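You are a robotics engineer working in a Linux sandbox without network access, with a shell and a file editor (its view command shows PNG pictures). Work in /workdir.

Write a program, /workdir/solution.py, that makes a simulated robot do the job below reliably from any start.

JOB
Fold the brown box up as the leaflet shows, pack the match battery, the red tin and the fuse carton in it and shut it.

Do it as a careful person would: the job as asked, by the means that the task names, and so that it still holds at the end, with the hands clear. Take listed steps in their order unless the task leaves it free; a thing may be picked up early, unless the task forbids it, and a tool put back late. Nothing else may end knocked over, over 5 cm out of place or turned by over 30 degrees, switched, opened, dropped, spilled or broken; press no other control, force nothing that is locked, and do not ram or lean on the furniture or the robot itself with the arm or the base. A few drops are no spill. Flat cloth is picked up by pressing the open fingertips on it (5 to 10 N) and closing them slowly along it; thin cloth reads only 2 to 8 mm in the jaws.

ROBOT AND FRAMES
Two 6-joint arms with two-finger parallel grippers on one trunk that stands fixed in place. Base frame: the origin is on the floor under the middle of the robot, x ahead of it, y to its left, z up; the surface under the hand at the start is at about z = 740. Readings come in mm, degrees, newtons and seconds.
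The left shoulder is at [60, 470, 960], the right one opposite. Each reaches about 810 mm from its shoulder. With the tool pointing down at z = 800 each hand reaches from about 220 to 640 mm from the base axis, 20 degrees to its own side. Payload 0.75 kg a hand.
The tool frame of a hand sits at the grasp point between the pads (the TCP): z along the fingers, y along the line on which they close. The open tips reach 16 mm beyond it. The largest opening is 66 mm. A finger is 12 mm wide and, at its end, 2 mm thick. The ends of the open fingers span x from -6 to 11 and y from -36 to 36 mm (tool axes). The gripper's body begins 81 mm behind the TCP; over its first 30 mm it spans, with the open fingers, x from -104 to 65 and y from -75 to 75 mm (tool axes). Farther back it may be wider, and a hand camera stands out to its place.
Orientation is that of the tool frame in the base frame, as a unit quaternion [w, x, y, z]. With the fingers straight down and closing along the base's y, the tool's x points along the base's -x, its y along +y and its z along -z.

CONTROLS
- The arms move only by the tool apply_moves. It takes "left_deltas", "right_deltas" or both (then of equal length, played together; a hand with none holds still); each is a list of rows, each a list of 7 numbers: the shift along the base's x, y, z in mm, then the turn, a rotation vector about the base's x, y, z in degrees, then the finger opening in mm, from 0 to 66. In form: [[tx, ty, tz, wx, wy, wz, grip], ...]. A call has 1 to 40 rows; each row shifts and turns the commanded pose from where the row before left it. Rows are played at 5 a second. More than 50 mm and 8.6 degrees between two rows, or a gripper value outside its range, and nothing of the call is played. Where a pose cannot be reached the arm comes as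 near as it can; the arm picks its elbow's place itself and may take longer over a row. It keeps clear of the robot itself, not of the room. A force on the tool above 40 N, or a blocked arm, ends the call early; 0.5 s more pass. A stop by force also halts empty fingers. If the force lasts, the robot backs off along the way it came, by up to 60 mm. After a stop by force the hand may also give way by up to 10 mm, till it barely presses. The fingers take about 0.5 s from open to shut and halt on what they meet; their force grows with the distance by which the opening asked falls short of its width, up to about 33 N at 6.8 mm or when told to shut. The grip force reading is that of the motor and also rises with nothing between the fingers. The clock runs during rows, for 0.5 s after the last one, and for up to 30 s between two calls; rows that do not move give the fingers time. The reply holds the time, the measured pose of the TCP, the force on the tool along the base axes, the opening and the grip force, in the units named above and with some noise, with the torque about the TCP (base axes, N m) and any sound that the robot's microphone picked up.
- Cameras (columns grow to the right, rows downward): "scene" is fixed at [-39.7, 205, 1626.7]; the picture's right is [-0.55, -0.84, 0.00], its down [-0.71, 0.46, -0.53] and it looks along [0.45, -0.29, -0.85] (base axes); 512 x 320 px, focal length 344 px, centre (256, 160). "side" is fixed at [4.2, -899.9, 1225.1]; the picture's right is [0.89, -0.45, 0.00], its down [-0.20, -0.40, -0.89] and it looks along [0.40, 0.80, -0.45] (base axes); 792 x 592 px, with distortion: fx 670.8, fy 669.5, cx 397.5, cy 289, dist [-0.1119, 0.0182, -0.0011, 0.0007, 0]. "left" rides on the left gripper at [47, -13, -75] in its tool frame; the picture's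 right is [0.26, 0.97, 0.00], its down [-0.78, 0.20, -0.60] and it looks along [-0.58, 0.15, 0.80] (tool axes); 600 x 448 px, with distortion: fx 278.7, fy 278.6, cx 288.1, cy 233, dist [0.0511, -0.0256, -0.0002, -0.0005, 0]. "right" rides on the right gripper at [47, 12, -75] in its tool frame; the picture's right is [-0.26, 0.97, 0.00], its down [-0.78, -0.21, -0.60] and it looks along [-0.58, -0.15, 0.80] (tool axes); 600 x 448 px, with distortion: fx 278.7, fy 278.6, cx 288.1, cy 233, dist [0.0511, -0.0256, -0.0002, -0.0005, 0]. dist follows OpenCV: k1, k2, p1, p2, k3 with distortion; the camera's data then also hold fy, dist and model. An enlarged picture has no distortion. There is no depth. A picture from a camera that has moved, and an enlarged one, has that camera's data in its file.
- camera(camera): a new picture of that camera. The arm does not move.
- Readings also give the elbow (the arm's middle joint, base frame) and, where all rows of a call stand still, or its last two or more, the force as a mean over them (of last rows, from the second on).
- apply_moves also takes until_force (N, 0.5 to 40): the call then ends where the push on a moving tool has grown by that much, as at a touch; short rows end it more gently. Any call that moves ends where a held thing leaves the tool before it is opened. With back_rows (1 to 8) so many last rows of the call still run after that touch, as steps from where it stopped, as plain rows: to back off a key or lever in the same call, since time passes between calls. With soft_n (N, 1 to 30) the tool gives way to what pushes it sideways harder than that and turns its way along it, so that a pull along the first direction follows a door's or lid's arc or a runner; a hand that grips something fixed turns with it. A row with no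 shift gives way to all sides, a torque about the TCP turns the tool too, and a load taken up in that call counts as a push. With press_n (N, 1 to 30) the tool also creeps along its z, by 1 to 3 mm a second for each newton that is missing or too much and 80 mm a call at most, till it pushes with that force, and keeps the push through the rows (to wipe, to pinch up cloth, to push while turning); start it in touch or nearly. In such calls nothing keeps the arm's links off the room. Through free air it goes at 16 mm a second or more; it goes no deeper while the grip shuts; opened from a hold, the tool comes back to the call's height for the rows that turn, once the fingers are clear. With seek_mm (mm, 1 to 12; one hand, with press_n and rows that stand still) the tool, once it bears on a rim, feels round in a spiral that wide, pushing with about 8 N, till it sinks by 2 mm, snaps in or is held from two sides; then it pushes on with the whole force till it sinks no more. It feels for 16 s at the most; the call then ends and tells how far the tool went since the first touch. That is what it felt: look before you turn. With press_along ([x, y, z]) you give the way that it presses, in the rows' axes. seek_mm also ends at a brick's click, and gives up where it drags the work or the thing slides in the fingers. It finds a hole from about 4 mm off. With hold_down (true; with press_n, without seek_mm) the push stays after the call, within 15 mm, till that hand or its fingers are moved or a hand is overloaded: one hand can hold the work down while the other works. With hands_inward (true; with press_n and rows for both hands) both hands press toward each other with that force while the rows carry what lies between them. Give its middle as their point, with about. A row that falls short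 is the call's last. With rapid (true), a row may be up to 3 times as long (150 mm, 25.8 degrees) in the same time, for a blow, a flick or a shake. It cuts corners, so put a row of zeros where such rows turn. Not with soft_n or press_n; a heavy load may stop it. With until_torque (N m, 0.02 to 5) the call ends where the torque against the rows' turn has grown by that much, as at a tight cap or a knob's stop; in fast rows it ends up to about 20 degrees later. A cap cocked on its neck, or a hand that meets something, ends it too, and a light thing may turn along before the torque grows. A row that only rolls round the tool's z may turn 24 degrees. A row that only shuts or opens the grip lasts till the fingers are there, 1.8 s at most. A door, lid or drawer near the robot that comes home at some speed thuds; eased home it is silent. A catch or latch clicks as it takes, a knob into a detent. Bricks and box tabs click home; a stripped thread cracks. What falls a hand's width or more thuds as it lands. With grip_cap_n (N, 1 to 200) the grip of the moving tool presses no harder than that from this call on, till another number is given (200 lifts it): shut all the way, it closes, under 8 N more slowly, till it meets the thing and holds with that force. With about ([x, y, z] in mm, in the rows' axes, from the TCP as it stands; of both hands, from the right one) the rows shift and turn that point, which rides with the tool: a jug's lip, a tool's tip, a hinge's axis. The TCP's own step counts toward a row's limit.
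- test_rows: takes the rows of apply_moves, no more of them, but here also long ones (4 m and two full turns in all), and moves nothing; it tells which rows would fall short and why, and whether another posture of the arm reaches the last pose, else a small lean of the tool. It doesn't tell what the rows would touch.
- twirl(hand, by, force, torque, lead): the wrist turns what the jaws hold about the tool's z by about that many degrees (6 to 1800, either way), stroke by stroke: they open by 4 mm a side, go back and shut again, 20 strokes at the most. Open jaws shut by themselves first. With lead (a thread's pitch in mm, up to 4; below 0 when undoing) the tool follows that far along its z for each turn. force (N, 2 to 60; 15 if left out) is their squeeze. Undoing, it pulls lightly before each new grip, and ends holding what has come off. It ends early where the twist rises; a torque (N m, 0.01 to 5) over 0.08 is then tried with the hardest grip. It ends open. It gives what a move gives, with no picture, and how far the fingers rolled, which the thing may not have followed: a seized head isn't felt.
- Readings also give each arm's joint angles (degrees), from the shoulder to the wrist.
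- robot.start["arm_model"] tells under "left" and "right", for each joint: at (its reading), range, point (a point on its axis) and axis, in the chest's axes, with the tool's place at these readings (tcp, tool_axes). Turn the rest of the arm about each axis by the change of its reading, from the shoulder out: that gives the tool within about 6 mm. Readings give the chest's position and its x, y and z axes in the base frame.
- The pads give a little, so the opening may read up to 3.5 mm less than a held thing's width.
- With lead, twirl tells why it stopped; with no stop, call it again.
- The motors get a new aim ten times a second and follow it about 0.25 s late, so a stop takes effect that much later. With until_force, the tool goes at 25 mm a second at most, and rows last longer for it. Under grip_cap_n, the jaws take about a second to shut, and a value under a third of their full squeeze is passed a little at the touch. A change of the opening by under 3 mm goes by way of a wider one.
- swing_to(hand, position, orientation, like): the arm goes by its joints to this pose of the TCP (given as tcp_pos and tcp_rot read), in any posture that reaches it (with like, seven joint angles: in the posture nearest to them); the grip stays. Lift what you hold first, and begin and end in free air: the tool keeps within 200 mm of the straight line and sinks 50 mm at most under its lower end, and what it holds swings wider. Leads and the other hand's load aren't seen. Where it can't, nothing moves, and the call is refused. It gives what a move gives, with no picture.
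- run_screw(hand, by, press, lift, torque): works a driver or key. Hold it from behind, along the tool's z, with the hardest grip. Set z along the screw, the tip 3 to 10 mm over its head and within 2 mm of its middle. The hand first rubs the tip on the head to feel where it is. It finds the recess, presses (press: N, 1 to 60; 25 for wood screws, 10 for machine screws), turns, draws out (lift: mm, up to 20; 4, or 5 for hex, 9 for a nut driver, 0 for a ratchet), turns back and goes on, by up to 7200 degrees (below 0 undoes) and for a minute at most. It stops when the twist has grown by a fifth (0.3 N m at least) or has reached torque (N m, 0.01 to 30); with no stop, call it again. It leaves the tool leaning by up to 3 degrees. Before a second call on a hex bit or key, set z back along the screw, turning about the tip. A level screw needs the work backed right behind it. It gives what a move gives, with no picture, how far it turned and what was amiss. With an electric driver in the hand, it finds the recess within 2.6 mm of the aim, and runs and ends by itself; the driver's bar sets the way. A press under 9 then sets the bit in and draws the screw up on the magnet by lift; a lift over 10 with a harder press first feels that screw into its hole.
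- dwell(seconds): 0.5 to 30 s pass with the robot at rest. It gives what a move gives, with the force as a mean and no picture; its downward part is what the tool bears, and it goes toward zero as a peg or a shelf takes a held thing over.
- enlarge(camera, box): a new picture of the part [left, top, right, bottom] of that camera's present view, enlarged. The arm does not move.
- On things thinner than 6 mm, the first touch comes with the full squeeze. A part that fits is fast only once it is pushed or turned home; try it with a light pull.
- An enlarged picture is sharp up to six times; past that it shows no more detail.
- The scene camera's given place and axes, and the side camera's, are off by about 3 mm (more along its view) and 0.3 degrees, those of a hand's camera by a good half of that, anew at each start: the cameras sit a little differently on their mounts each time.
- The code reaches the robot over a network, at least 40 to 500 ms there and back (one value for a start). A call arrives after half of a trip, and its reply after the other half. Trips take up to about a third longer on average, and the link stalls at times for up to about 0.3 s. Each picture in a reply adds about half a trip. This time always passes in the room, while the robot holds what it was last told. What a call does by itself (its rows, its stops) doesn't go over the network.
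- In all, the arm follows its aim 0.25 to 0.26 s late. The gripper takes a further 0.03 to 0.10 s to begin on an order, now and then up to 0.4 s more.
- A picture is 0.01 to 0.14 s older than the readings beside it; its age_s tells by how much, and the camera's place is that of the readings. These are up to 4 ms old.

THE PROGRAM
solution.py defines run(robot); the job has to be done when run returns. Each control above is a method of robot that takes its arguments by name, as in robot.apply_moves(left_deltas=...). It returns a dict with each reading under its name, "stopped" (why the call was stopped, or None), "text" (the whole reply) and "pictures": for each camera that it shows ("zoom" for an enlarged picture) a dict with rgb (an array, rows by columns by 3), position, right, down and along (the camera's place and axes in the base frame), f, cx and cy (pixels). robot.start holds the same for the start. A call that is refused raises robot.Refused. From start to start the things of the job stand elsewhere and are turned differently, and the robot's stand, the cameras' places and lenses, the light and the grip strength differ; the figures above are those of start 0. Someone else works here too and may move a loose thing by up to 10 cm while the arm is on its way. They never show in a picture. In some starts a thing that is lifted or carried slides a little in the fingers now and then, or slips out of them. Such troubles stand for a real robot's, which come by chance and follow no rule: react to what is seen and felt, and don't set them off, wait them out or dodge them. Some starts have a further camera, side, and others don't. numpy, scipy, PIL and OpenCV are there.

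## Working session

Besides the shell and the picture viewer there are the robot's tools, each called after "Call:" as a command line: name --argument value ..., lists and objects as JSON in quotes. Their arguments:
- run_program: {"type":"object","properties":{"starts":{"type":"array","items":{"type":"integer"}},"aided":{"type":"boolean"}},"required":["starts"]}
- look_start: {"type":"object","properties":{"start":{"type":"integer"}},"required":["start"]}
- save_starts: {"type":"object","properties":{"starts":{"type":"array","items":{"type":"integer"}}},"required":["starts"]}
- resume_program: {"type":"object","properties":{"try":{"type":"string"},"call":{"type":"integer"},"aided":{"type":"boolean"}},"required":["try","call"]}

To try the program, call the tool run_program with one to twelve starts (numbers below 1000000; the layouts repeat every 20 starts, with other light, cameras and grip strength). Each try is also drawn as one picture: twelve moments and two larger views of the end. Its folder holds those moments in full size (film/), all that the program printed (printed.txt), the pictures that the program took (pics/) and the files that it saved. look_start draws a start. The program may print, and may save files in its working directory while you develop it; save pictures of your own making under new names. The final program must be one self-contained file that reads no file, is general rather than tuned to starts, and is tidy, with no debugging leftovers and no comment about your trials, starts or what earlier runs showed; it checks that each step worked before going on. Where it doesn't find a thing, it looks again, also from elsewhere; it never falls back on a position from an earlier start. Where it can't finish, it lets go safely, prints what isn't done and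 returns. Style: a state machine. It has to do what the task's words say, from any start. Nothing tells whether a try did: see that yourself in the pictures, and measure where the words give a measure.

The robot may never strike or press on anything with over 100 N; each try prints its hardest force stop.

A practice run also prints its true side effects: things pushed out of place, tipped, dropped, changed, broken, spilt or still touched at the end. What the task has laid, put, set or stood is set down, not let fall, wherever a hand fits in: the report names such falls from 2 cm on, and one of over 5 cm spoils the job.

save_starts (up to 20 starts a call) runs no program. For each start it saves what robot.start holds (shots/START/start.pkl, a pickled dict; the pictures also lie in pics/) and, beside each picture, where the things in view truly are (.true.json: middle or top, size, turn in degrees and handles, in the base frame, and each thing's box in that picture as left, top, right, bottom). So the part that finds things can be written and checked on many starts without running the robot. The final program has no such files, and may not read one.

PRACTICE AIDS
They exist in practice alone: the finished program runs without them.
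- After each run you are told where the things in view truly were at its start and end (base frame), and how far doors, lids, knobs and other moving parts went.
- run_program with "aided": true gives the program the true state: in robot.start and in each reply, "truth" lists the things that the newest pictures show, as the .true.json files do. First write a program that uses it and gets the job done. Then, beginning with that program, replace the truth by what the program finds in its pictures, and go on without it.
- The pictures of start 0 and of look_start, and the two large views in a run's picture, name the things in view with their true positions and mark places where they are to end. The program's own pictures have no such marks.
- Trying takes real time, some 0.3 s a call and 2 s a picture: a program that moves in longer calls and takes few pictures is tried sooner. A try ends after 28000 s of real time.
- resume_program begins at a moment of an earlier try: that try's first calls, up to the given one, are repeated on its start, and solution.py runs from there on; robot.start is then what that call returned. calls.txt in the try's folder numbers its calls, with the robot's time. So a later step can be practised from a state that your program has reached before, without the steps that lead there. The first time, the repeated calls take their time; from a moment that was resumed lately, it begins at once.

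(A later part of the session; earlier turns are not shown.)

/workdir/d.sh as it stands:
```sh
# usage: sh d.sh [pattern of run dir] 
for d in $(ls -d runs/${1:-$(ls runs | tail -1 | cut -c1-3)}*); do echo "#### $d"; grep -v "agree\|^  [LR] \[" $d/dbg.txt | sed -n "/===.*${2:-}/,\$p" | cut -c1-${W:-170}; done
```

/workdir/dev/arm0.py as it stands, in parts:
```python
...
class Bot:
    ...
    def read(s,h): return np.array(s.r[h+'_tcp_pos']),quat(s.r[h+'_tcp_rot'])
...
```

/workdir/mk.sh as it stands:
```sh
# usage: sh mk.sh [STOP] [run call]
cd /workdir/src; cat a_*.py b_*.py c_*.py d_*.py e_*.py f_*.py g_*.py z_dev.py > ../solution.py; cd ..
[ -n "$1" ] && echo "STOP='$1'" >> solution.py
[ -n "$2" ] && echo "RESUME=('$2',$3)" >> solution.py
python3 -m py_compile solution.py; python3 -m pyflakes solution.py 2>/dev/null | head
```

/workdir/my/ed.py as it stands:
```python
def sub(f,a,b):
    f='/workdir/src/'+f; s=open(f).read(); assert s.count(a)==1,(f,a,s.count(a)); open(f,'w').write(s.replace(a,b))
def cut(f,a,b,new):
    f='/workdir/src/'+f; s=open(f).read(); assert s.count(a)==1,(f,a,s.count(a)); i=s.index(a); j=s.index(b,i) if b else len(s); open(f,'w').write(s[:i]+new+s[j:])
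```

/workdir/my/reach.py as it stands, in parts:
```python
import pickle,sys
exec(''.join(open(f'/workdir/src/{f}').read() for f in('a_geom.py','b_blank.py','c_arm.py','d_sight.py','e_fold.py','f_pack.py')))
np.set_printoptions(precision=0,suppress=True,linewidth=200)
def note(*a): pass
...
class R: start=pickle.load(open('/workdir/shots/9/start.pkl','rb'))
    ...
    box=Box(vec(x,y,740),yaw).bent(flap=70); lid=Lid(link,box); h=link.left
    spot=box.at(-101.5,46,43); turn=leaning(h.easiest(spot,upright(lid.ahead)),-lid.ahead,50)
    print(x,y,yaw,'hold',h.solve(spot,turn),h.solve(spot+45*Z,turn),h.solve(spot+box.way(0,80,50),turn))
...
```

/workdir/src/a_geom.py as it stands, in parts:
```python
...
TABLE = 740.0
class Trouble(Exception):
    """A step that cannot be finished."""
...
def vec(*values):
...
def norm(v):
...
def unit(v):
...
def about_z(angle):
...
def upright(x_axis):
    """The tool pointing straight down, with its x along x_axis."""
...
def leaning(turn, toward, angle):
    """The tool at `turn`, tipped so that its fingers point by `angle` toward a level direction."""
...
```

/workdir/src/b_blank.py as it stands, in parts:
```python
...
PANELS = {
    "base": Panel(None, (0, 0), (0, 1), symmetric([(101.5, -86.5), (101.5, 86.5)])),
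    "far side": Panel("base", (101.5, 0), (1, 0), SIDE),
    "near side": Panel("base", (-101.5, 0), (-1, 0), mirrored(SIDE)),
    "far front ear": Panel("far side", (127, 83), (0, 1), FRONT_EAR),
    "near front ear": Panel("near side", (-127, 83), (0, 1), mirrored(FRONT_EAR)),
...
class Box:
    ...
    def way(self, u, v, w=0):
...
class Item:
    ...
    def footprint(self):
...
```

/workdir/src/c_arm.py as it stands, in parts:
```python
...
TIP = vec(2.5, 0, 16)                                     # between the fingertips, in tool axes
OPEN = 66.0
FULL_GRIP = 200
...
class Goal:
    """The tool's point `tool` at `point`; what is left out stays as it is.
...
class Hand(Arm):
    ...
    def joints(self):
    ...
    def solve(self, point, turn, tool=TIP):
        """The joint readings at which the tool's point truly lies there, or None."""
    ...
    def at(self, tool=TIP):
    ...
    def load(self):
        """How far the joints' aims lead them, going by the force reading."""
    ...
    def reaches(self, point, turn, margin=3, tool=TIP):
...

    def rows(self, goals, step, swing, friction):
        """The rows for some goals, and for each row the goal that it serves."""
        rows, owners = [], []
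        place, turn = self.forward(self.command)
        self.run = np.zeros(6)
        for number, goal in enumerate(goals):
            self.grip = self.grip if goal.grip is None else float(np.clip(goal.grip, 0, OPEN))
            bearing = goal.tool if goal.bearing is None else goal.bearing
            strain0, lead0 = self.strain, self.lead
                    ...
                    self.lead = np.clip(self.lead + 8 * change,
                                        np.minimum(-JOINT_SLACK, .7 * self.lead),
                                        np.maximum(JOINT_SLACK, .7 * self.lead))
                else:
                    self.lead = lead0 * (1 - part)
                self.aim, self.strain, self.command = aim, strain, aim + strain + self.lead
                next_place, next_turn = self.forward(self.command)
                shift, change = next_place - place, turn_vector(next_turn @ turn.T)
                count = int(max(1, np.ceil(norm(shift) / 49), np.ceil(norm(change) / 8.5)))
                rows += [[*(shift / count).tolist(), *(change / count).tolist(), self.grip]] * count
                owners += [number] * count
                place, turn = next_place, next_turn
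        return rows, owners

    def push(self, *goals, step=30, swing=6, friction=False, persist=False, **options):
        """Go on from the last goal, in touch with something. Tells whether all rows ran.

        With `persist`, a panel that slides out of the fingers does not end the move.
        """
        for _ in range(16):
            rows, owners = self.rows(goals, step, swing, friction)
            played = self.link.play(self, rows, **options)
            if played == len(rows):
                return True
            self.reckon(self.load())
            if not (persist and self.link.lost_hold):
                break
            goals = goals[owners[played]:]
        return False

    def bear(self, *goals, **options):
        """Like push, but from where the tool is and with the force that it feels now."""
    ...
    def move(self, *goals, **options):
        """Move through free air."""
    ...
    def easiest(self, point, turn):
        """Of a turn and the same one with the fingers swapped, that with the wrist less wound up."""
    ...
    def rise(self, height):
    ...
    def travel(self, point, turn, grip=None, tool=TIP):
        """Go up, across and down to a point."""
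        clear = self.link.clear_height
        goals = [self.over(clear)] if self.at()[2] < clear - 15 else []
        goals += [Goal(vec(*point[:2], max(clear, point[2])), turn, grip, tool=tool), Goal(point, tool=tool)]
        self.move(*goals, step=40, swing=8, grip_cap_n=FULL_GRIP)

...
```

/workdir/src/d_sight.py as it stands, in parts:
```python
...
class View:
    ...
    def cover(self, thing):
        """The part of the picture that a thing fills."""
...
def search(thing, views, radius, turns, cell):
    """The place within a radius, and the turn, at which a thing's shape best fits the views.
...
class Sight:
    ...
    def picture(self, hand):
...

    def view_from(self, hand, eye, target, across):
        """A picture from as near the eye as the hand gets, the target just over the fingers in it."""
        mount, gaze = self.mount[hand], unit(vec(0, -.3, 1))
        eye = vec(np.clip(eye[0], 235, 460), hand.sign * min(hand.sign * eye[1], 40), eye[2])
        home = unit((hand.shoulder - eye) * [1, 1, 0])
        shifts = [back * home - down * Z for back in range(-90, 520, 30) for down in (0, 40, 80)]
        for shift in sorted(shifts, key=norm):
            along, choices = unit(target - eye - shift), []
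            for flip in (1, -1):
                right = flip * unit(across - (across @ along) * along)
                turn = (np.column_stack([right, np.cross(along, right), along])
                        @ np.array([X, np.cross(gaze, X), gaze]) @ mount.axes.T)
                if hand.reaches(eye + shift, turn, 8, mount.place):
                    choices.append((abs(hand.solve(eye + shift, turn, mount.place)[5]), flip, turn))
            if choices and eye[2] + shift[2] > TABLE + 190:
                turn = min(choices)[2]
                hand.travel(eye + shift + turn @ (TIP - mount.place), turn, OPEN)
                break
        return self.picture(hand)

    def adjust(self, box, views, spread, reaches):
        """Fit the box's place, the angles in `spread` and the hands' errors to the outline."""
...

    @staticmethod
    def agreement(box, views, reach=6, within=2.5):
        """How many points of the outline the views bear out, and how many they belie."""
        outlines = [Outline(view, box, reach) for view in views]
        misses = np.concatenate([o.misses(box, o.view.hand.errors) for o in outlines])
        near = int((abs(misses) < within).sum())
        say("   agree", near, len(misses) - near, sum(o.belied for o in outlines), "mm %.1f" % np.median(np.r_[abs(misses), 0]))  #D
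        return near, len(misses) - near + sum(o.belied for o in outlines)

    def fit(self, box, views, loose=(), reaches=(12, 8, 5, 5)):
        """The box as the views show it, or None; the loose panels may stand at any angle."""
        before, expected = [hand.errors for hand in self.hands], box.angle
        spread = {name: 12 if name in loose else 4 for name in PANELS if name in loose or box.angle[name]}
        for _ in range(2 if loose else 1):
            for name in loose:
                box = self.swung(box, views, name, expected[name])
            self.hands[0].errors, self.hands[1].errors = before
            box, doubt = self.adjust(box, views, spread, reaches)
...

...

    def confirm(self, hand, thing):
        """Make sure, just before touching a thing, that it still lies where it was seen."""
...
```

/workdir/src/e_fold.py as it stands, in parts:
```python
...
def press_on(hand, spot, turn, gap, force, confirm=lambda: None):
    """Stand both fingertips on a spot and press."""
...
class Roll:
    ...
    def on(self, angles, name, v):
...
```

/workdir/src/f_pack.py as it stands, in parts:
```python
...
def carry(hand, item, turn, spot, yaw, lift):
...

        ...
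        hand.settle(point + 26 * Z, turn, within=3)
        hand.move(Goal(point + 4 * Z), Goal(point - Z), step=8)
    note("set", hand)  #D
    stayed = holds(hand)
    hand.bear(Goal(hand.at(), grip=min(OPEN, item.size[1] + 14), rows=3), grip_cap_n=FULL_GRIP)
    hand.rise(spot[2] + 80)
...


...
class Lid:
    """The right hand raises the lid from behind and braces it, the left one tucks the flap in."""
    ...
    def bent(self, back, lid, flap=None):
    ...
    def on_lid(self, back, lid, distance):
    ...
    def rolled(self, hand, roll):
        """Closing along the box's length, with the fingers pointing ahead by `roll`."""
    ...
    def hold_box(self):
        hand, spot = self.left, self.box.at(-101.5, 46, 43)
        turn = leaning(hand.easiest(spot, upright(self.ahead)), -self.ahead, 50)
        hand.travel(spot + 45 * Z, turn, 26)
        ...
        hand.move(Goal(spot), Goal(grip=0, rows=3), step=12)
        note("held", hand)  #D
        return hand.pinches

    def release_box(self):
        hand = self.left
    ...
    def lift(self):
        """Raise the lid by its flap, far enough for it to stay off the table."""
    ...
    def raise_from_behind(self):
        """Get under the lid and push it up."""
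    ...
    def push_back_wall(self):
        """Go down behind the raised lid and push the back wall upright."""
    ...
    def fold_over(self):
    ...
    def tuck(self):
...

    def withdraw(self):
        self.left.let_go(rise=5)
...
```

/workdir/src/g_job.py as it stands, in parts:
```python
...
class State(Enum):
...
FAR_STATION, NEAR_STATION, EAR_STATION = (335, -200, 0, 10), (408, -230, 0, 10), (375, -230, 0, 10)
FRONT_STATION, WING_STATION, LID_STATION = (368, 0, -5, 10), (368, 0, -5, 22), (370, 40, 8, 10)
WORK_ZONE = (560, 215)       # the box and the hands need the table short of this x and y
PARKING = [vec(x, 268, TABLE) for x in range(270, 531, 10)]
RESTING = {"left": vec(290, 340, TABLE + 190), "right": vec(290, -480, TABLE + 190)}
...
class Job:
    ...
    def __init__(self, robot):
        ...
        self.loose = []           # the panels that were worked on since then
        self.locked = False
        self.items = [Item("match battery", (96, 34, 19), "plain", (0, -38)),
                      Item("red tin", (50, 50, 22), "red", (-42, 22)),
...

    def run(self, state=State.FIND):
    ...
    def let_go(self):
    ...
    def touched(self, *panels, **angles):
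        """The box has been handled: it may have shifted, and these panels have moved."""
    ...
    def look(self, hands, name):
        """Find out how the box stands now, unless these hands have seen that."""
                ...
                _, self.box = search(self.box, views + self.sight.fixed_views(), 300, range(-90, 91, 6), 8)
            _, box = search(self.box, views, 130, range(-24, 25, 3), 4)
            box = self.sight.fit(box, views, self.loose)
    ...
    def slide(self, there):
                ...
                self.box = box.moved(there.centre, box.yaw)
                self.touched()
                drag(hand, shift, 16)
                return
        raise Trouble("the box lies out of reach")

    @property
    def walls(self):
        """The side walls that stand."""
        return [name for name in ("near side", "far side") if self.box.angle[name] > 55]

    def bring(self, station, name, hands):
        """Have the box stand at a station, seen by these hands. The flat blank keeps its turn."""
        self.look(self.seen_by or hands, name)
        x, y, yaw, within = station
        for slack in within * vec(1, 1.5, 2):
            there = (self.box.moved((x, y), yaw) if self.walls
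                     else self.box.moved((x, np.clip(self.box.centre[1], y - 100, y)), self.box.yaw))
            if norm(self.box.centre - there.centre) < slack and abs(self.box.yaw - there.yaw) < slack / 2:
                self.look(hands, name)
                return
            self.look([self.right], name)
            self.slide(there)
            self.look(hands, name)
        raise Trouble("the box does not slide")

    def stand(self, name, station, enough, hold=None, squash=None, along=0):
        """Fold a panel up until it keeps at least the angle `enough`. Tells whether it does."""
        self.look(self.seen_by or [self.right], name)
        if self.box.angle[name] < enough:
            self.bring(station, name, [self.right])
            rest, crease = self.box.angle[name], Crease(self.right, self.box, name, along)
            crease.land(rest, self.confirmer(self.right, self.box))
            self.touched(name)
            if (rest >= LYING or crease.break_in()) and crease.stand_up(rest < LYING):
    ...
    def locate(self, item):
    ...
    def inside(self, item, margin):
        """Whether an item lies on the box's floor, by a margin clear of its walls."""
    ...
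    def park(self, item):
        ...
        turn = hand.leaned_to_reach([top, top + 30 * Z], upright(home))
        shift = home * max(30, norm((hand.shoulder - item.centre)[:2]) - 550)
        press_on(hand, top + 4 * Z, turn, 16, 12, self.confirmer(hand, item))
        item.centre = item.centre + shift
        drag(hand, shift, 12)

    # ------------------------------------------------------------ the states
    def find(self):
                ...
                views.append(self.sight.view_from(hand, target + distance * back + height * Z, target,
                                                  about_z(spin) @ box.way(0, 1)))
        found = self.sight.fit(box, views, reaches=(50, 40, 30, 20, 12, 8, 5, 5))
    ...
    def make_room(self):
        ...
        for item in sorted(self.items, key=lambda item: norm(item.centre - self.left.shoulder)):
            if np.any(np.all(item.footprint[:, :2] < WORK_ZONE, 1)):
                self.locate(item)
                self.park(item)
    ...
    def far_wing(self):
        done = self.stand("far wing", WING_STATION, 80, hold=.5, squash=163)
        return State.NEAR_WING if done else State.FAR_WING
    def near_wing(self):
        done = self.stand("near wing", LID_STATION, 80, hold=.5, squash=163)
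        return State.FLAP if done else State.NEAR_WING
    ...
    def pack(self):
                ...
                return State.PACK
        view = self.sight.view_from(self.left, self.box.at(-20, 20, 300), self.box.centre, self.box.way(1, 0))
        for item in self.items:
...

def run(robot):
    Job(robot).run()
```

```bash
cd /workdir; cat > my/e1.py <<'EOF'
exec(open('/workdir/my/ed.py').read())
# views: keep the wrist near where it is
sub('d_sight.py','''    def view_from(self, hand, eye, target, across):
        """A picture from as near the eye as the hand gets, the target just over the fingers in it."""
        mount, gaze = self.mount[hand], unit(vec(0, -.3, 1))
''','''    def view_from(self, hand, eye, target, across, unwind=.3):
        """A picture from as near the eye as the hand gets, the target just over the fingers in it."""
        mount, gaze, wrist = self.mount[hand], unit(vec(0, -.3, 1)), (1 - unwind) * hand.joints[5]
''')
sub('d_sight.py','''choices.append((abs(hand.solve(eye + shift, turn, mount.place)[5]), flip, turn))''','''choices.append((abs(hand.solve(eye + shift, turn, mount.place)[5] - wrist), flip, turn))''')
sub('g_job.py','''about_z(spin) @ box.way(0, 1)))''','''about_z(spin) @ box.way(0, 1), 1))''')
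cut('d_sight.py','''    @staticmethod
    def swung(''','''    def confirm(''','''    @staticmethod
    def covered(box, views):
        """How much more card than mat the box covers."""
        return sum(float((view.cover(box) * (view.card - view.mat)).sum()) for view in views)

    def swung(self, box, views, name, expected):
        """The box with one panel at the angle at which it covers the card best."""
        return max([box.bent(**{name: angle}) for angle in (expected, *range(0, 115, 6))],
                   key=lambda bent: self.covered(bent, views) - 3 * abs(bent.angle[name] - expected))

    def opened(self, box, views):
        """The box with its back wall and lid at the angles at which they cover the card best."""
        return max([box.bent(back=back, lid=lid) for back in range(0, 91, 10) for lid in range(0, 91, 10)
                    if abs(back - lid) <= 40],
                   key=lambda bent: self.covered(bent, views) + 10 * (bent.angle["back"] + bent.angle["lid"]))

''')
sub('g_job.py','''            _, box = search(self.box, views, 130,''','''            if "lid" in self.loose:
                self.box = self.sight.opened(self.box, views)
            _, box = search(self.box, views, 130,''')
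sub('g_job.py','''FRONT_STATION, WING_STATION, LID_STATION = (368, 0, -5, 10), (368, 0, -5, 22), (370, 40, 8, 10)
''','''FRONT_STATION, FAR_WING_STATION, NEAR_WING_STATION = (368, 0, -5, 10), (368, 0, -5, 22), (372, 40, 8, 10)
LID_STATION = (360, 48, 8, 22)
''')
sub('g_job.py','"far wing", WING_STATION','"far wing", FAR_WING_STATION')
sub('g_job.py','"near wing", LID_STATION','"near wing", NEAR_WING_STATION')
sub('g_job.py','''        self.locked = False
''','')
sub('g_job.py','''            if np.any(np.all(item.footprint[:, :2] < WORK_ZONE, 1)):
''','''            if (np.any(np.all(item.footprint[:, :2] < WORK_ZONE, 1))
                    or norm((item.centre - self.left.shoulder)[:2]) > EASY_REACH + 20):
''')
sub('g_job.py','''PARKING =''','''EASY_REACH = 550             # from the shoulder, with the fingers straight down
PARKING =''')
sub('g_job.py','''[:2]) - 550)''','''[:2]) - EASY_REACH)''')
sub('g_job.py','''        item.centre = item.centre + shift
''','''        item.centre = item.centre + shift
        self.touched()
''')
cut('g_job.py','''        view = self.sight.view_from(self.left, self.box.at(-20, 20, 300)''','''def run(robot):''','''        self.touched()
        self.look([self.right, self.left], "base")
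        view = self.sight.view_from(self.left, self.box.at(-20, 20, 300), self.box.centre, self.box.way(0, 1))
        for item in self.items:
            if not self.spot(item, view, 90):
                self.locate(item)
        return State.SHUT if all(self.inside(item, 6) for item in self.items) else State.PACK

    def shut(self):
        self.look([self.right, self.left], "base")
        raised = self.box.angle["back"] + self.box.angle["lid"]
        if raised < 150:
            self.bring(LID_STATION, "base", [self.right, self.left])
        lid = Lid(self.link, self.box)
        self.sight.confirm(self.left, self.box)
        self.touched("back", "lid")
        if raised < 150:
            lid.hold_box()
            if raised < 25:
                lid.lift()
            lid.raise_from_behind()
            lid.push_back_wall()
            lid.fold_over()
            lid.release_box()
            lid.tuck()
            lid.withdraw()
        else:
            lid.press_home()
        self.look([self.left], "base")
        return State.DONE if self.box.angle["back"] + self.box.angle["lid"] > 173 else State.SHUT


''')
sub('f_pack.py','''        turn = leaning(hand.easiest(spot, upright(self.ahead)), -self.ahead, 50)''','''        turn = hand.easiest(spot, leaning(upright(self.ahead), -self.ahead, 50))''')
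sub('f_pack.py','''        note("held", hand)  #D
        return hand.pinches
''','''        note("held", hand)  #D
        if not hand.pinches:
            raise Trouble("the side wall was missed")
''')
sub('f_pack.py','''    def withdraw(self):''','''    def press_home(self):
        """Press down a lid whose flap is in the box."""
        spot = self.box.on("lid", 0, PANELS["lid"].pivot[1] - 143, 0)
        press_on(self.left, spot, self.rolled(self.left, 0), 10, 0)
        self.left.push(Goal(self.on_lid(90, 90, 143), rows=4), Goal(force=-20 * Z, rows=3))
        self.left.let_go(rise=5)
        self.left.rise(TABLE + 110)

    def withdraw(self):''')
sub('f_pack.py','''        hand.move(Goal(point + 4 * Z), Goal(point - Z), step=8)
''','''        hand.move(Goal(point + 4 * Z), Goal(point - Z), Goal(force=-5 * Z, rows=2), step=8)
''')
sub('f_pack.py','''    hand.bear(Goal(hand.at(), grip=min(OPEN, item.size[1] + 14), rows=3), grip_cap_n=FULL_GRIP)''','''    hand.push(Goal(force=-2 * Z, grip=min(OPEN, item.size[1] + 14), rows=3), grip_cap_n=FULL_GRIP)''')
EOF
python3 my/e1.py; ls runs/080*/cp*; sh mk.sh '' 080_start9 539
```

```text
runs/080_start9/cp0325.pkl
runs/080_start9/cp0368.pkl
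runs/080_start9/cp0420.pkl
runs/080_start9/cp0466.pkl
runs/080_start9/cp0482.pkl
runs/080_start9/cp0496.pkl
runs/080_start9/cp0509.pkl
runs/080_start9/cp0523.pkl
runs/080_start9/cp0537.pkl
runs/080_start9/cp0539.pkl
runs/080_start9/cp0556.pkl
runs/080_start9/cp0572.pkl
```

```bash
cd /workdir; cat > my/e1.py <<'EOF'
exec(open('/workdir/my/ed.py').read())
sub('g_job.py','''        self.look([self.left], "base")
        return State.DONE''','''        self.look([self.left], "near side")
        return State.DONE''')
EOF
python3 my/e1.py; sh mk.sh '' 080_start9 539
```

```text
(no output)
```

Call:
resume_program --try "080_start9" --call 539 --aided true

```text
start 9: the program ran to its end; ended at 1081 s after 39 calls; force stops 0; side effects: none; picture: runs/081_start9/film.png
truly, at the start (base frame, mm): brown box middle [422.0, -148.0, 741.0], turned 149.0 degrees; match battery middle [602.0, 150.0, 749.0], turned 8.0 degrees; brown box inside top [421.0, -149.0, 743.0], turned 149.0 degrees; red tin middle [600.0, 40.0, 751.0], turned 56.0 degrees; fuse carton middle [468.0, 115.0, 750.0], turned -58.0 degrees; brown box right back ear middle [256.0, -179.0, 741.0], turned to 0.0 degrees (shut 90.0, open 0.0); brown box back wall middle [364.0, -244.0, 741.0], turned to -0.0 degrees (shut 90.0, open 0.0); brown box right side middle [313.0, -83.0, 741.0], turned to 0.0 degrees (shut 90.0, open 0.0); brown box right lid wing middle [208.0, -279.0, 741.0], turned to 0.0 degrees (shut 90.0, open 0.0); brown box right front ear middle [371.0, 14.0, 741.0], turned to -0.0 degrees (shut 90.0, open 0.0); brown box lid middle [309.0, -336.0, 741.0], turned to 0.0 degrees (shut 90.0, open 0.0); brown box left back ear middle [474.0, -309.0, 741.0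], turned to 0.0 degrees (shut 90.0, open 0.0); brown box front wall middle [480.0, -52.0, 741.0], turned to -0.0 degrees (shut 90.0, open 0.0); brown box left side middle [531.0, -213.0, 741.0], turned to 0.0 degrees (shut 90.0, open 0.0); brown box left lid wing middle [408.0, -399.0, 741.0], turned to 0.0 degrees (shut 90.0, open 0.0); brown box wall top middle [495.0, -27.0, 741.0], turned to -0.0 degrees (shut 90.0, open 0.0)
truly, at the end (base frame, mm): brown box middle [348.0, 47.0, 741.0], turned -163.0 degrees; match battery middle [356.0, 10.0, 752.0], turned 105.0 degrees; brown box inside top [349.0, 46.0, 743.0], turned -163.0 degrees; red tin middle [325.0, 56.0, 754.0], turned 57.0 degrees; fuse carton middle [406.0, 65.0, 753.0], turned 9.0 degrees; brown box right side middle [251.0, 18.0, 767.0], turned to 89.3 degrees (shut 90.0, open 0.0); brown box wall top middle [324.0, 127.0, 793.0], turned to 88.0 degrees (shut 90.0, open 0.0); brown box inner wall middle [325.0, 124.0, 768.0], turned to 91.2 degrees (shut 90.0, open 0.0); brown box front wall middle [323.0, 130.0, 767.0], turned to 89.4 degrees (shut 90.0, open 0.0); brown box right back ear middle [304.0, -57.0, 767.0], turned to 82.8 degrees (shut 90.0, open 0.0); brown box left front ear middle [393.0, 148.0, 767.0], turned to 89.6 degrees (shut 90.0, open 0.0); brown box left side middle [445.0, 77.0, 767.0], turned to 90.0 degrees (shut 90.0, open 0.0); brown box back wall middle [381.0, -60.0, 741.0], turned to 0.0 degrees (shut 90.0, open 0.0); brown box left back ear middle [444.0, -14.0, 767.0], turned to 83.7 degrees (shut 90.0, open 0.0); brown box right lid wing middle [320.0, -194.0, 761.0], turned to 85.8 degrees (shut 90.0, open 0.0); brown box lid middle [413.0, -162.0, 742.0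], turned to -0.0 degrees (shut 90.0, open 0.0)
truly, parts that move: brown box right back ear turns from 90 (shut) to 0 (open) degrees: 0 at the start, 0 to 83.3 on the way, 82.8 at the end; brown box back wall turns from 90 (shut) to 0 (open) degrees: -0 at the start, -0.2 to 0.4 on the way, 0 at the end; brown box right side turns from 90 (shut) to 0 (open) degrees: 0 at the start, 0 to 89.5 on the way, 89.3 at the end; brown box right lid wing turns from 90 (shut) to 0 (open) degrees: 0 at the start, 0 to 156.9 on the way, 85.8 at the end; brown box right front ear turns from 90 (shut) to 0 (open) degrees: -0 at the start, -0 to -0 on the way, -0 at the end; brown box lid turns from 90 (shut) to 0 (open) degrees: 0 at the start, -0.1 to 0.4 on the way, -0 at the end; brown box left back ear turns from 90 (shut) to 0 (open) degrees: 0 at the start, 0 to 84.2 on the way, 83.7 at the end; brown box front wall turns from 90 (shut) to 0 (open) degrees: -0 at the start, -0 to 89.4 on the way, 89.4 at the end
```

```bash
cd /workdir; W=220 sh d.sh 081
```

```text
#### runs/081_start9
===== 0 984.1 SHUT
12 1018.1 LOOK 1 fs:91 ns:90 ffe:82 nfe:84 fbe:85 nbe:87 front:89 top:69 inner:102 fw:86 nw:87 flap:71 | 347.1 42.7 16.6   TRUE top:88 inner:91 front:89 ffe:90 fs:90 ns:89 fbe:84 nbe:83 fw:85 flap:70 nw:86 | 348 47 17
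   >> 16 left hand out of reach, approached as far as the arm can: row 1 (row 1: the arm would meet the robot's body; short by 34.0 mm and 1.0 degrees)
   >> 17 left hand out of reach, approached as far as the arm can: row 1 (row 1: the arm would meet the robot's body; short by 30.0 mm and 1.0 degrees)
   >> 18 left hand out of reach, approached as far as the arm can: row 1 (row 1: the arm would meet the robot's body; short by 28.0 mm and 1.0 degrees)
   >> 19 left hand out of reach, approached as far as the arm can: row 1 (row 1: the arm would meet the robot's body; short by 28.0 mm and 1.0 degrees)
   >> 20 left hand out of reach, approached as far as the arm can: row 1 (row 1: the arm would meet the robot's body; short by 16.0 mm and 1.0 degrees)
20 1033.8 L held [-98.5  48.1  96.4] F [ 2. -1. -4.] g 25.9 0.1  | 348 47 17
TROUBLE the side wall was missed
===== 20 1033.8 SHUT
31 1064.3 LOOK 2 fs:91 ns:90 ffe:82 nfe:80 fbe:84 nbe:87 front:89 top:67 inner:102 back:-1 lid:1 fw:86 nw:86 flap:71 | 347.0 42.9 16.6   TRUE top:88 inner:91 front:89 ffe:90 fs:90 ns:89 fbe:84 nbe:83 fw:85 flap:70 nw:86 
   >> 35 left hand out of reach, approached as far as the arm can: row 1 (row 1: the arm would meet the robot's body; short by 29.0 mm and 2.0 degrees)
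   >> 36 left hand out of reach, approached as far as the arm can: row 1 (row 1: the arm would meet the robot's body; short by 26.0 mm and 2.0 degrees)
   >> 37 left hand out of reach, approached as far as the arm can: row 1 (row 1: the arm would meet the robot's body; short by 28.0 mm and 2.0 degrees)
   >> 38 left hand out of reach, approached as far as the arm can: row 1 (row 1: the arm would meet the robot's body; short by 28.0 mm and 2.0 degrees)
   >> 39 left hand out of reach, approached as far as the arm can: row 1 (row 1: the arm would meet the robot's body; short by 21.0 mm and 2.0 degrees)
39 1080.7 L held [-100.7   46.1   94.5] F [ 2. -1. -4.] g 26.1 0.1  | 348 47 17
TROUBLE the side wall was missed
===== 39 1080.7 SHUT
```

```bash
cd /workdir; python3 my/tr.py 081; cat > my/q.py <<'EOF'
import pickle,sys,glob,numpy as np
np.set_printoptions(precision=0,suppress=True,linewidth=200)
d=sorted(glob.glob('/workdir/runs/'+sys.argv[1]+'*'))[0]; f=open(d+'/trace.pkl','rb'); T=[]
while True:
    try: T.append(pickle.load(f))
    except EOFError: break
lo,hi=int(sys.argv[2]),int(sys.argv[3])
for n,k,kw,r,_ in T:
    if k=='apply_moves' and lo<=n<=hi:
        h='left' if 'left_deltas' in kw else 'right'; R=np.array(kw[h+'_deltas'])
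        print(n,h,len(R),'path %.0f turn %.0f'%(np.linalg.norm(R[:,:3],axis=1).sum(),np.linalg.norm(R[:,3:6],axis=1).sum()),np.array(r[h+'_tcp_pos']),np.array(r[h+'_joint angles'])[[0,1,3,4,5,6]])
EOF
python3 my/q.py 081 0 32; sed -i 's/spot=box.at(-101.5,46,43)/spot=box.at(101.5,46,43)/' my/reach.py; python3 my/reach.py | grep hold
```

```text
1:appL r14 +-2.8 | 2:app r40 +0.7 | 3:app r3 +0.6 | 4:cam | 5:app r5 +0.9 | 6:cam | 7:app r40 +0.9 | 8:app r1 +0.6 | 9:appL r33 +0.7 | 10:cam | 11:appL r4 +0.9 | 12:cam | 13:cam | 14:appL r40 +1.6 | 15:appL r7 +0.6 | 16:appL r1 +0.6 | 17:appL r1 +0.6 | 18:appL r1 +0.6 | 19:appL r1 +0.6 | 20:appL r8 +-0.7 | 21:appL r16 +0.6 | 22:app r40 +0.6 | 23:app r1 +0.6 | 24:cam | 25:app r5 +0.8 | 26:cam | 27:app r39 +0.8 | 28:appL r24 +0.6 | 29:cam | 30:appL r3 +0.9 | 31:cam | 32:cam | 33:appL r40 +2.5 | 34:appL r6 +0.7 | 35:appL r1 +0.6 | 36:appL r1 +0.6 | 37:appL r1 +0.6 | 38:appL r1 +0.6 | 39:appL r8 +-0.8
{'rows': 385, 'calls': 29, 'pics': 10, 'extra': 1.6000000000000187}
1 left 14 path 286 turn 87 [296. 345. 961.] [ 28. -12. 123.  -1.  72.  25.]
2 right 40 path 387 turn 190 [ 367. -107. 1018.] [  52.    9.   90.   -6.   60. -138.]
3 right 3 path 18 turn 9 [ 370.  -90. 1022.] [  53.   11.   86.   -6.   60. -147.]
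5 right 5 path 129 turn 19 [342.  35. 990.] [  68.   45.   36.  -21.   92. -140.]
7 right 40 path 517 turn 206 [ 299. -475.  958.] [ -1. -19. 130.  -0.  69.  -2.]
8 right 1 path 0 turn 0 [ 299. -475.  958.] [ -1. -19. 130.  -0.  69.  -2.]
9 left 33 path 379 turn 185 [ 364.  -23. 1016.] [  66.   50.   22.  -22.  100. -128.]
11 left 4 path 91 turn 13 [350.  64. 989.] [  61.   16.   86.  -19.   60. -120.]
14 left 40 path 191 turn 259 [238.  78. 851.] [ 53.  17. 134. 121.  34.   1.]
15 left 7 path 19 turn 36 [225.  75. 839.] [ 62.  15. 136. 149.  22.  16.]
16 left 1 path 32 turn 1 [225.  75. 839.] [ 62.  15. 136. 149.  22.  16.]
17 left 1 path 29 turn 1 [225.  75. 839.] [ 62.  15. 136. 149.  22.  16.]
18 left 1 path 28 turn 1 [225.  75. 839.] [ 62.  15. 136. 149.  22.  16.]
19 left 1 path 28 turn 1 [225.  75. 839.] [ 62.  15. 136. 149.  22.  16.]
20 left 8 path 58 turn 2 [225.  75. 840.] [ 62.  15. 136. 149.  22.  16.]
21 left 16 path 308 turn 114 [297. 347. 951.] [ 30. -11. 124.  -3.  70.  28.]
22 right 40 path 409 turn 211 [ 367.  -83. 1019.] [  52.   11.   86.   -2.   59. -158.]
23 right 1 path 0 turn 0 [ 367.  -82. 1019.] [  52.   11.   86.   -2.   59. -158.]
25 right 5 path 127 turn 18 [315.  32. 993.] [  70.   36.   53.  -21.   81. -144.]
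27 right 39 path 512 turn 215 [ 298. -473.  952.] [ -1. -19. 131.  -0.  68.  -2.]
28 left 24 path 363 turn 176 [ 347.   -4. 1014.] [  67.   39.   42.  -22.   93. -115.]
30 left 3 path 76 turn 12 [325.  68. 999.] [  65.   13.   88.  -23.   63. -106.]
348 47 17 hold [  31.   34.  114.  105.   32. -137.] [  31.   27.  114.   94.   31. -125.] [  21.   19.  127.   94.   37. -134.]
370 40 8 hold [  29.   40.   99.   83.   38. -122.] [  29.   34.  100.   76.   39. -113.] [  19.   28.  111.   76.   45. -122.]
360 50 13 hold [  29.   36.  108.   94.   35. -130.] [  29.   30.  108.   85.   35. -119.] [  19.   23.  120.   84.   41. -128.]
380 30 3 hold [  29.   44.   90.   74.   43. -115.] [  29.   39.   90.   69.   44. -108.] [  20.   33.  100.   69.   49. -117.]
380 10 0 hold [  31.   48.   83.   70.   44. -111.] [  31.   42.   83.   66.   46. -104.] [  22.   36.   94.   67.   51. -114.]
370 0 0 hold [  32.   47.   84.   71.   43. -111.] [  32.   42.   84.   67.   45. -104.] [  24.   35.   95.   68.   49. -114.]
380 -10 5 hold [  33.   46.   86.   75.   39. -111.] [  33.   41.   86.   69.   40. -103.] [  25.   34.   99.   72.   44. -114.]
390 20 8 hold [  30.   44.   92.   79.   38. -115.] [  30.   38.   92.   72.   40. -107.] [  21.   31.  104.   74.   44. -118.]
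```

```bash
cd /workdir; cat > my/e1.py <<'EOF'
exec(open('/workdir/my/ed.py').read())
cut('d_sight.py','''        shifts = [back * home''','''        return self.picture(hand)

    def adjust''','''        shifts = [back * home - down * Z for back in range(-90, 520, 30) for down in (0, 40, 80)]
        best = np.inf, None, None
        for shift in sorted(shifts, key=norm):
            if norm(shift) < best[0] and eye[2] + shift[2] > TABLE + 190:
                along = unit(target - eye - shift)
                for flip in (1, -1):
                    right = flip * unit(across - (across @ along) * along)
                    turn = (np.column_stack([right, np.cross(along, right), along])
                            @ np.array([X, np.cross(gaze, X), gaze]) @ mount.axes.T)
                    if hand.reaches(eye + shift, turn, 8, mount.place):
                        cost = norm(shift) + haste * abs(hand.solve(eye + shift, turn, mount.place)[5] - wrist)
                        if cost < best[0]:
                            best = cost, eye + shift + turn @ (TIP - mount.place), turn
        if best[1] is not None:
            hand.travel(*best[1:], OPEN)
''')
sub('d_sight.py','''    def view_from(self, hand, eye, target, across, unwind=.3):
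        """A picture from as near the eye as the hand gets, the target just over the fingers in it."""
        mount, gaze, wrist = self.mount[hand], unit(vec(0, -.3, 1)), (1 - unwind) * hand.joints[5]
''','''    def view_from(self, hand, eye, target, across, haste=.7):
        """A picture from as near the eye as the hand gets, the target just over the fingers in it.

        To spare the wrist a degree of turning, the camera may stay off by `haste` mm.
        """
        mount, gaze, wrist = self.mount[hand], unit(vec(0, -.3, 1)), haste * hand.joints[5]
''')
sub('g_job.py','''about_z(spin) @ box.way(0, 1), 1))''','''about_z(spin) @ box.way(0, 1), .01))''')
sub('c_arm.py','''    def rows(self, goals, step, swing, friction):''','''    def rows(self, goals, step, swing, friction, pace):''')
sub('c_arm.py','''count = int(max(1, np.ceil(norm(shift) / 49), np.ceil(norm(change) / 8.5)))''','''count = int(max(1, np.ceil(norm(shift) / 49 / pace), np.ceil(norm(change) / 8.5 / pace)))''')
sub('c_arm.py','''self.rows(goals, step, swing, friction)''','''self.rows(goals, step, swing, friction, 2 if options.get("rapid") else 1)''')
sub('c_arm.py','''self.move(*goals, step=40, swing=8, grip_cap_n=FULL_GRIP)''','''self.move(*goals, step=45, swing=11, rapid=True, grip_cap_n=FULL_GRIP)''')
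sub('f_pack.py','''self.box.at(-101.5, 46, 43)
        turn = hand.easiest(spot, leaning(upright(self.ahead), -self.ahead, 50))''','''self.box.at(101.5, 46, 43)
        turn = leaning(hand.easiest(spot, upright(self.ahead)), -self.ahead, 50)''')
EOF
python3 my/e1.py; sh mk.sh '' 080_start9 539; echo "CAP=1" >> solution.py
```

```text
(no output)
```

Call:
resume_program --try "080_start9" --call 539 --aided true

```text
start 9: the program ran to its end; ended at 1074 s after 54 calls; force stops 0; side effects: none; picture: runs/082_start9/film.png
truly, at the start (base frame, mm): brown box middle [422.0, -148.0, 741.0], turned 149.0 degrees; match battery middle [602.0, 150.0, 749.0], turned 8.0 degrees; brown box inside top [421.0, -149.0, 743.0], turned 149.0 degrees; red tin middle [600.0, 40.0, 751.0], turned 56.0 degrees; fuse carton middle [468.0, 115.0, 750.0], turned -58.0 degrees; brown box right back ear middle [256.0, -179.0, 741.0], turned to 0.0 degrees (shut 90.0, open 0.0); brown box back wall middle [364.0, -244.0, 741.0], turned to -0.0 degrees (shut 90.0, open 0.0); brown box right side middle [313.0, -83.0, 741.0], turned to 0.0 degrees (shut 90.0, open 0.0); brown box right lid wing middle [208.0, -279.0, 741.0], turned to 0.0 degrees (shut 90.0, open 0.0); brown box right front ear middle [371.0, 14.0, 741.0], turned to -0.0 degrees (shut 90.0, open 0.0); brown box lid middle [309.0, -336.0, 741.0], turned to 0.0 degrees (shut 90.0, open 0.0); brown box left back ear middle [474.0, -309.0, 741.0], turned to 0.0 degrees (shut 90.0, open 0.0); brown box front wall middle [480.0, -52.0, 741.0], turned to -0.0 degrees (shut 90.0, open 0.0); brown box left side middle [531.0, -213.0, 741.0], turned to 0.0 degrees (shut 90.0, open 0.0); brown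 box left lid wing middle [408.0, -399.0, 741.0], turned to 0.0 degrees (shut 90.0, open 0.0); brown box wall top middle [495.0, -27.0, 741.0], turned to -0.0 degrees (shut 90.0, open 0.0)
truly, at the end (base frame, mm): brown box middle [344.0, 125.0, 741.0], turned -164.0 degrees; match battery middle [353.0, 86.0, 752.0], turned 104.0 degrees; brown box inside top [344.0, 123.0, 743.0], turned -164.0 degrees; red tin middle [321.0, 133.0, 754.0], turned 56.0 degrees; fuse carton middle [403.0, 141.0, 753.0], turned 9.0 degrees; brown box lid flap middle [390.0, -33.0, 946.0], turned to 59.8 degrees (shut 90.0, open 0.0); brown box right lid wing middle [287.0, -31.0, 863.0], turned to 85.7 degrees (shut 90.0, open 0.0); brown box lid middle [386.0, -20.0, 854.0], turned to 27.2 degrees (shut 90.0, open 0.0); brown box right back ear middle [298.0, 22.0, 767.0], turned to 85.6 degrees (shut 90.0, open 0.0); brown box left lid wing middle [476.0, 25.0, 863.0], turned to 85.6 degrees (shut 90.0, open 0.0); brown box right side middle [246.0, 96.0, 767.0], turned to 89.1 degrees (shut 90.0, open 0.0); brown box back wall middle [374.0, 24.0, 759.0], turned to 43.4 degrees (shut 90.0, open 0.0); brown box left back ear middle [438.0, 64.0, 767.0], turned to 86.2 degrees (shut 90.0, open 0.0); brown box wall top middle [320.0, 205.0, 793.0], turned to 87.8 degrees (shut 90.0, open 0.0); brown box right front ear middle [251.0, 184.0, 767.0], turned to 89.6 degrees (shut 90.0, open 0.0); brown box inner wall middle [321.0, 201.0, 768.0], turned to 91.4 degrees (shut 90.0, open 0.0)
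truly, parts that move: brown box right back ear turns from 90 (shut) to 0 (open) degrees: 0 at the start, 0 to 89.5 on the way, 85.6 at the end; brown box back wall turns from 90 (shut) to 0 (open) degrees: -0 at the start, -0.1 to 88.6 on the way, 43.4 at the end; brown box right side turns from 90 (shut) to 0 (open) degrees: 0 at the start, 0 to 89.3 on the way, 89.1 at the end; brown box right lid wing turns from 90 (shut) to 0 (open) degrees: 0 at the start, 0 to 85.8 on the way, 85.7 at the end; brown box right front ear turns from 90 (shut) to 0 (open) degrees: -0 at the start, -0 to 89.6 on the way, 89.6 at the end; brown box lid turns from 90 (shut) to 0 (open) degrees: 0 at the start, -0.9 to 57.6 on the way, 27.2 at the end; brown box left back ear turns from 90 (shut) to 0 (open) degrees: 0 at the start, 0 to 89.5 on the way, 86.2 at the end; brown box front wall turns from 90 (shut) to 0 (open) degrees: -0 at the start, -0 to 89.4 on the way, 89.4 at the end
```

```bash
cd /workdir; W=220 sh d.sh; python3 my/q.py 082 0 16
```

```text
#### runs/082_start9
===== 0 984.1 SHUT
10 998.3 LOOK 1 fs:91 ns:90 ffe:82 nfe:81 fbe:85 nbe:87 front:89 top:69 inner:102 fw:86 nw:87 flap:72 | 346.8 43.2 16.5   TRUE top:88 inner:91 front:89 fs:90 ns:89 fbe:84 nbe:83 fw:85 nw:86 flap:70 nfe:90 | 348 47 17
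14 1004.8 L held [101.4  44.6  43.9] F [-3.  3.  3.] g 2.1 33.0  | 347 47 17
17 1010.1   pinched in [-4.1 14.8] out [-0.2 14.8] phi -0 F [ 1. -4.  3.] g 1.9 33.3 flap:89 | 347 46 17
18 1013.5 R lifted [   4.8 -172.1  206.2] F [-10. -11.  -3.] g 1.8 32.7 fbe:87 back:53 lid:13 flap:58 | 351 49 18
20 1017.7 R let go [   1.2 -296.3  169.7] F [ 1.  0. -4.] g 36.0 0.0 fbe:85 back:15 lid:-1 flap:66 | 347 48 17
22 1021.4 R behind [  -0.2 -330.2   33.4] F [-5.  0.  3.] g 0.1 25.4  | 347 48 17
23 1026.0 R raised [  -0.5 -147.   156.4] F [ 1. -1. -5.] g 0.1 25.1 fbe:88 nbe:87 back:62 lid:10 | 347 48 17
24 1029.1 R low [  20. -171.   47.] F [-14. -18.  21.] g 0.1 25.8 fbe:85 nbe:84 back:-0 lid:50 flap:82 | 359 63 16
   >> 25 stopped in row 10 (right hand): the arm was blocked; the commanded pose is now the measured one
25 1031.5 R back up [  27.4 -174.1   43.5] F [-5. -3.  2.] g 0.1 26.1 back:2 lid:44 flap:78 | 362 70 15
26 1033.5 R open [  30.2 -193.6   33.7] F [-4. -5.  8.] g 31.8 0.1 back:0 lid:52 flap:84 | 367 70 17
27 1035.1 R fold [  8.9 -82.9  52.3] F [-0. -6.  6.] g 37.1 0.4 fbe:88 nbe:88 back:62 lid:58 | 365 76 14
28 1036.5 R fold [ -3.2 -70.7  52.6] F [ 1. -2. -2.] g 49.0 0.2 back:80 lid:50 | 363 75 14
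29 1037.9 R fold [ -3.6 -64.4  52.7] F [ 0. -3. -3.] g 57.3 0.1 fbe:90 nbe:90 back:89 lid:47 | 363 75 14
35 1048.0 L tuck [ -0.3  65.4 137.3] F [ 4. -8. -0.] g 65.8 0.0 fbe:88 nbe:87 back:60 lid:26 flap:70 | 344 125 16
35 1048.0 R    R [ -3.8 -60.1  59.2] F [-0. -0. -0.] g 57.2 0.1  | 344 125 16
36 1049.4 L tuck [  0.4  75.9 115.3] F [-1. -1.  2.] g 65.8 0.0 back:58 lid:32 flap:96 | 344 125 16
36 1049.4 R    R [ -3.8 -60.   59.4] F [ 1. -1. -2.] g 56.9 0.0  | 344 125 16
37 1050.7 L tuck [  0.5  64.3 113.1] F [ 2. -8. -2.] g 38.9 0.0 flap:88 | 344 125 16
37 1050.7 R    R [ -3.8 -59.9  59.5] F [ 0. -0.  0.] g 57.2 0.1  | 344 125 16
38 1051.9 L tuck [ -0.3  57.8 111.9] F [ 3. -7. -2.] g 34.8 0.0 flap:72 | 344 125 16
38 1051.9 R    R [ -3.9 -59.3  59.7] F [ 1. -0. -1.] g 57.2 0.1  | 344 125 16
39 1053.1 L tuck [ -0.3  50.1 105.8] F [ 3. -7. -2.] g 29.1 0.1  | 344 125 16
39 1053.1 R    R [ -3.9 -59.3  59.8] F [-0. -1. -0.] g 57.2 0.0  | 344 125 16
40 1054.3 L tuck [ 0.2 45.3 99.7] F [-3.  6.  0.] g 27.0 0.0  | 344 125 16
40 1054.3 R    R [ -3.9 -59.2  59.9] F [ 1.  0. -1.] g 57.2 0.1  | 344 125 16
41 1055.5 L tuck [-0.3 50.8 74.8] F [-0. -1.  2.] g 27.0 0.0  | 344 125 16
41 1055.5 R    R [ -3.7 -59.1  60. ] F [ 0. -0. -2.] g 57.2 0.0  | 344 125 16
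42 1056.7 L tuck [-0.1 61.1 68.3] F [ 0. -2.  3.] g 29.8 0.0  | 344 125 16
42 1056.7 R    R [ -3.7 -59.1  60.1] F [ 1. -0. -1.] g 57.2 0.0  | 344 125 16
43 1059.0 L tuck [-1.2 72.9 77.3] F [-2.  6.  1.] g 36.3 0.1  | 344 125 16
43 1059.0 R    R [ -3.7 -58.9  60.2] F [ 1. -0. -2.] g 57.2 0.1  | 344 125 16
44 1060.4 L tuck [ 2.5 73.6 53.6] F [-0. -1.  2.] g 36.3 0.0  | 344 125 16
44 1060.4 R    R [ -3.6 -58.7  60.3] F [ 1. -0. -1.] g 57.2 0.0  | 344 125 16
45 1061.6 L home [ 1.  78.9 48.2] F [-1.  1.  2.] g 36.3 0.0  | 344 125 16
49 1068.1 R withdrawn [  -0.3 -257.9  169.5] F [ 1.  0. -4.] g 57.1 0.1 nbe:86 back:54 lid:27 flap:60 | 344 125 16
54 1073.7 LOOK 2 fs:90 ns:90 ffe:80 nfe:80 fbe:87 nbe:87 front:88 top:69 inner:102 back:43 lid:28 fw:87 nw:86 flap:72 | 342.6 119.0 16.0   TRUE top:88 inner:91 front:89 fs:90 ns:89 fbe:86 nbe:86 back:43 lid:27 fw:86 nw:8
===== 54 1073.7 SHUT
1 left 11 path 287 turn 86 [295. 345. 962.] [ 28. -12. 123.  -1.  72.  26.]
2 right 10 path 399 turn 35 [ 397.  -97. 1023.] [ 40.  35.  48.  22. 102.  16.]
4 right 4 path 96 turn 12 [348. -17. 999.] [ 54.  42.  38.  10. 102.  29.]
6 right 12 path 467 turn 28 [ 301. -478.  954.] [ -3. -20. 132.   2.  66.  -6.]
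7 left 9 path 336 turn 18 [380.  27. 967.] [49. 42. 45. 15. 94. 39.]
9 left 3 path 57 turn 5 [391.  73. 984.] [42. 36. 53. 20. 95. 33.]
12 left 9 path 174 turn 85 [414. 124. 837.] [  32.   27.  113.   86.   33. -122.]
13 left 1 path 20 turn 2 [414. 126. 817.] [  32.   29.  114.   92.   31. -129.]
14 left 6 path 27 turn 1 [416. 124. 788.] [  32.   34.  113.   99.   32. -136.]
15 right 8 path 314 turn 16 [ 435. -245.  822.] [31. 28. 98.  0. 53. 13.]
16 right 1 path 8 turn 1 [ 439. -246.  816.] [30. 28. 98.  0. 52. 12.]
```

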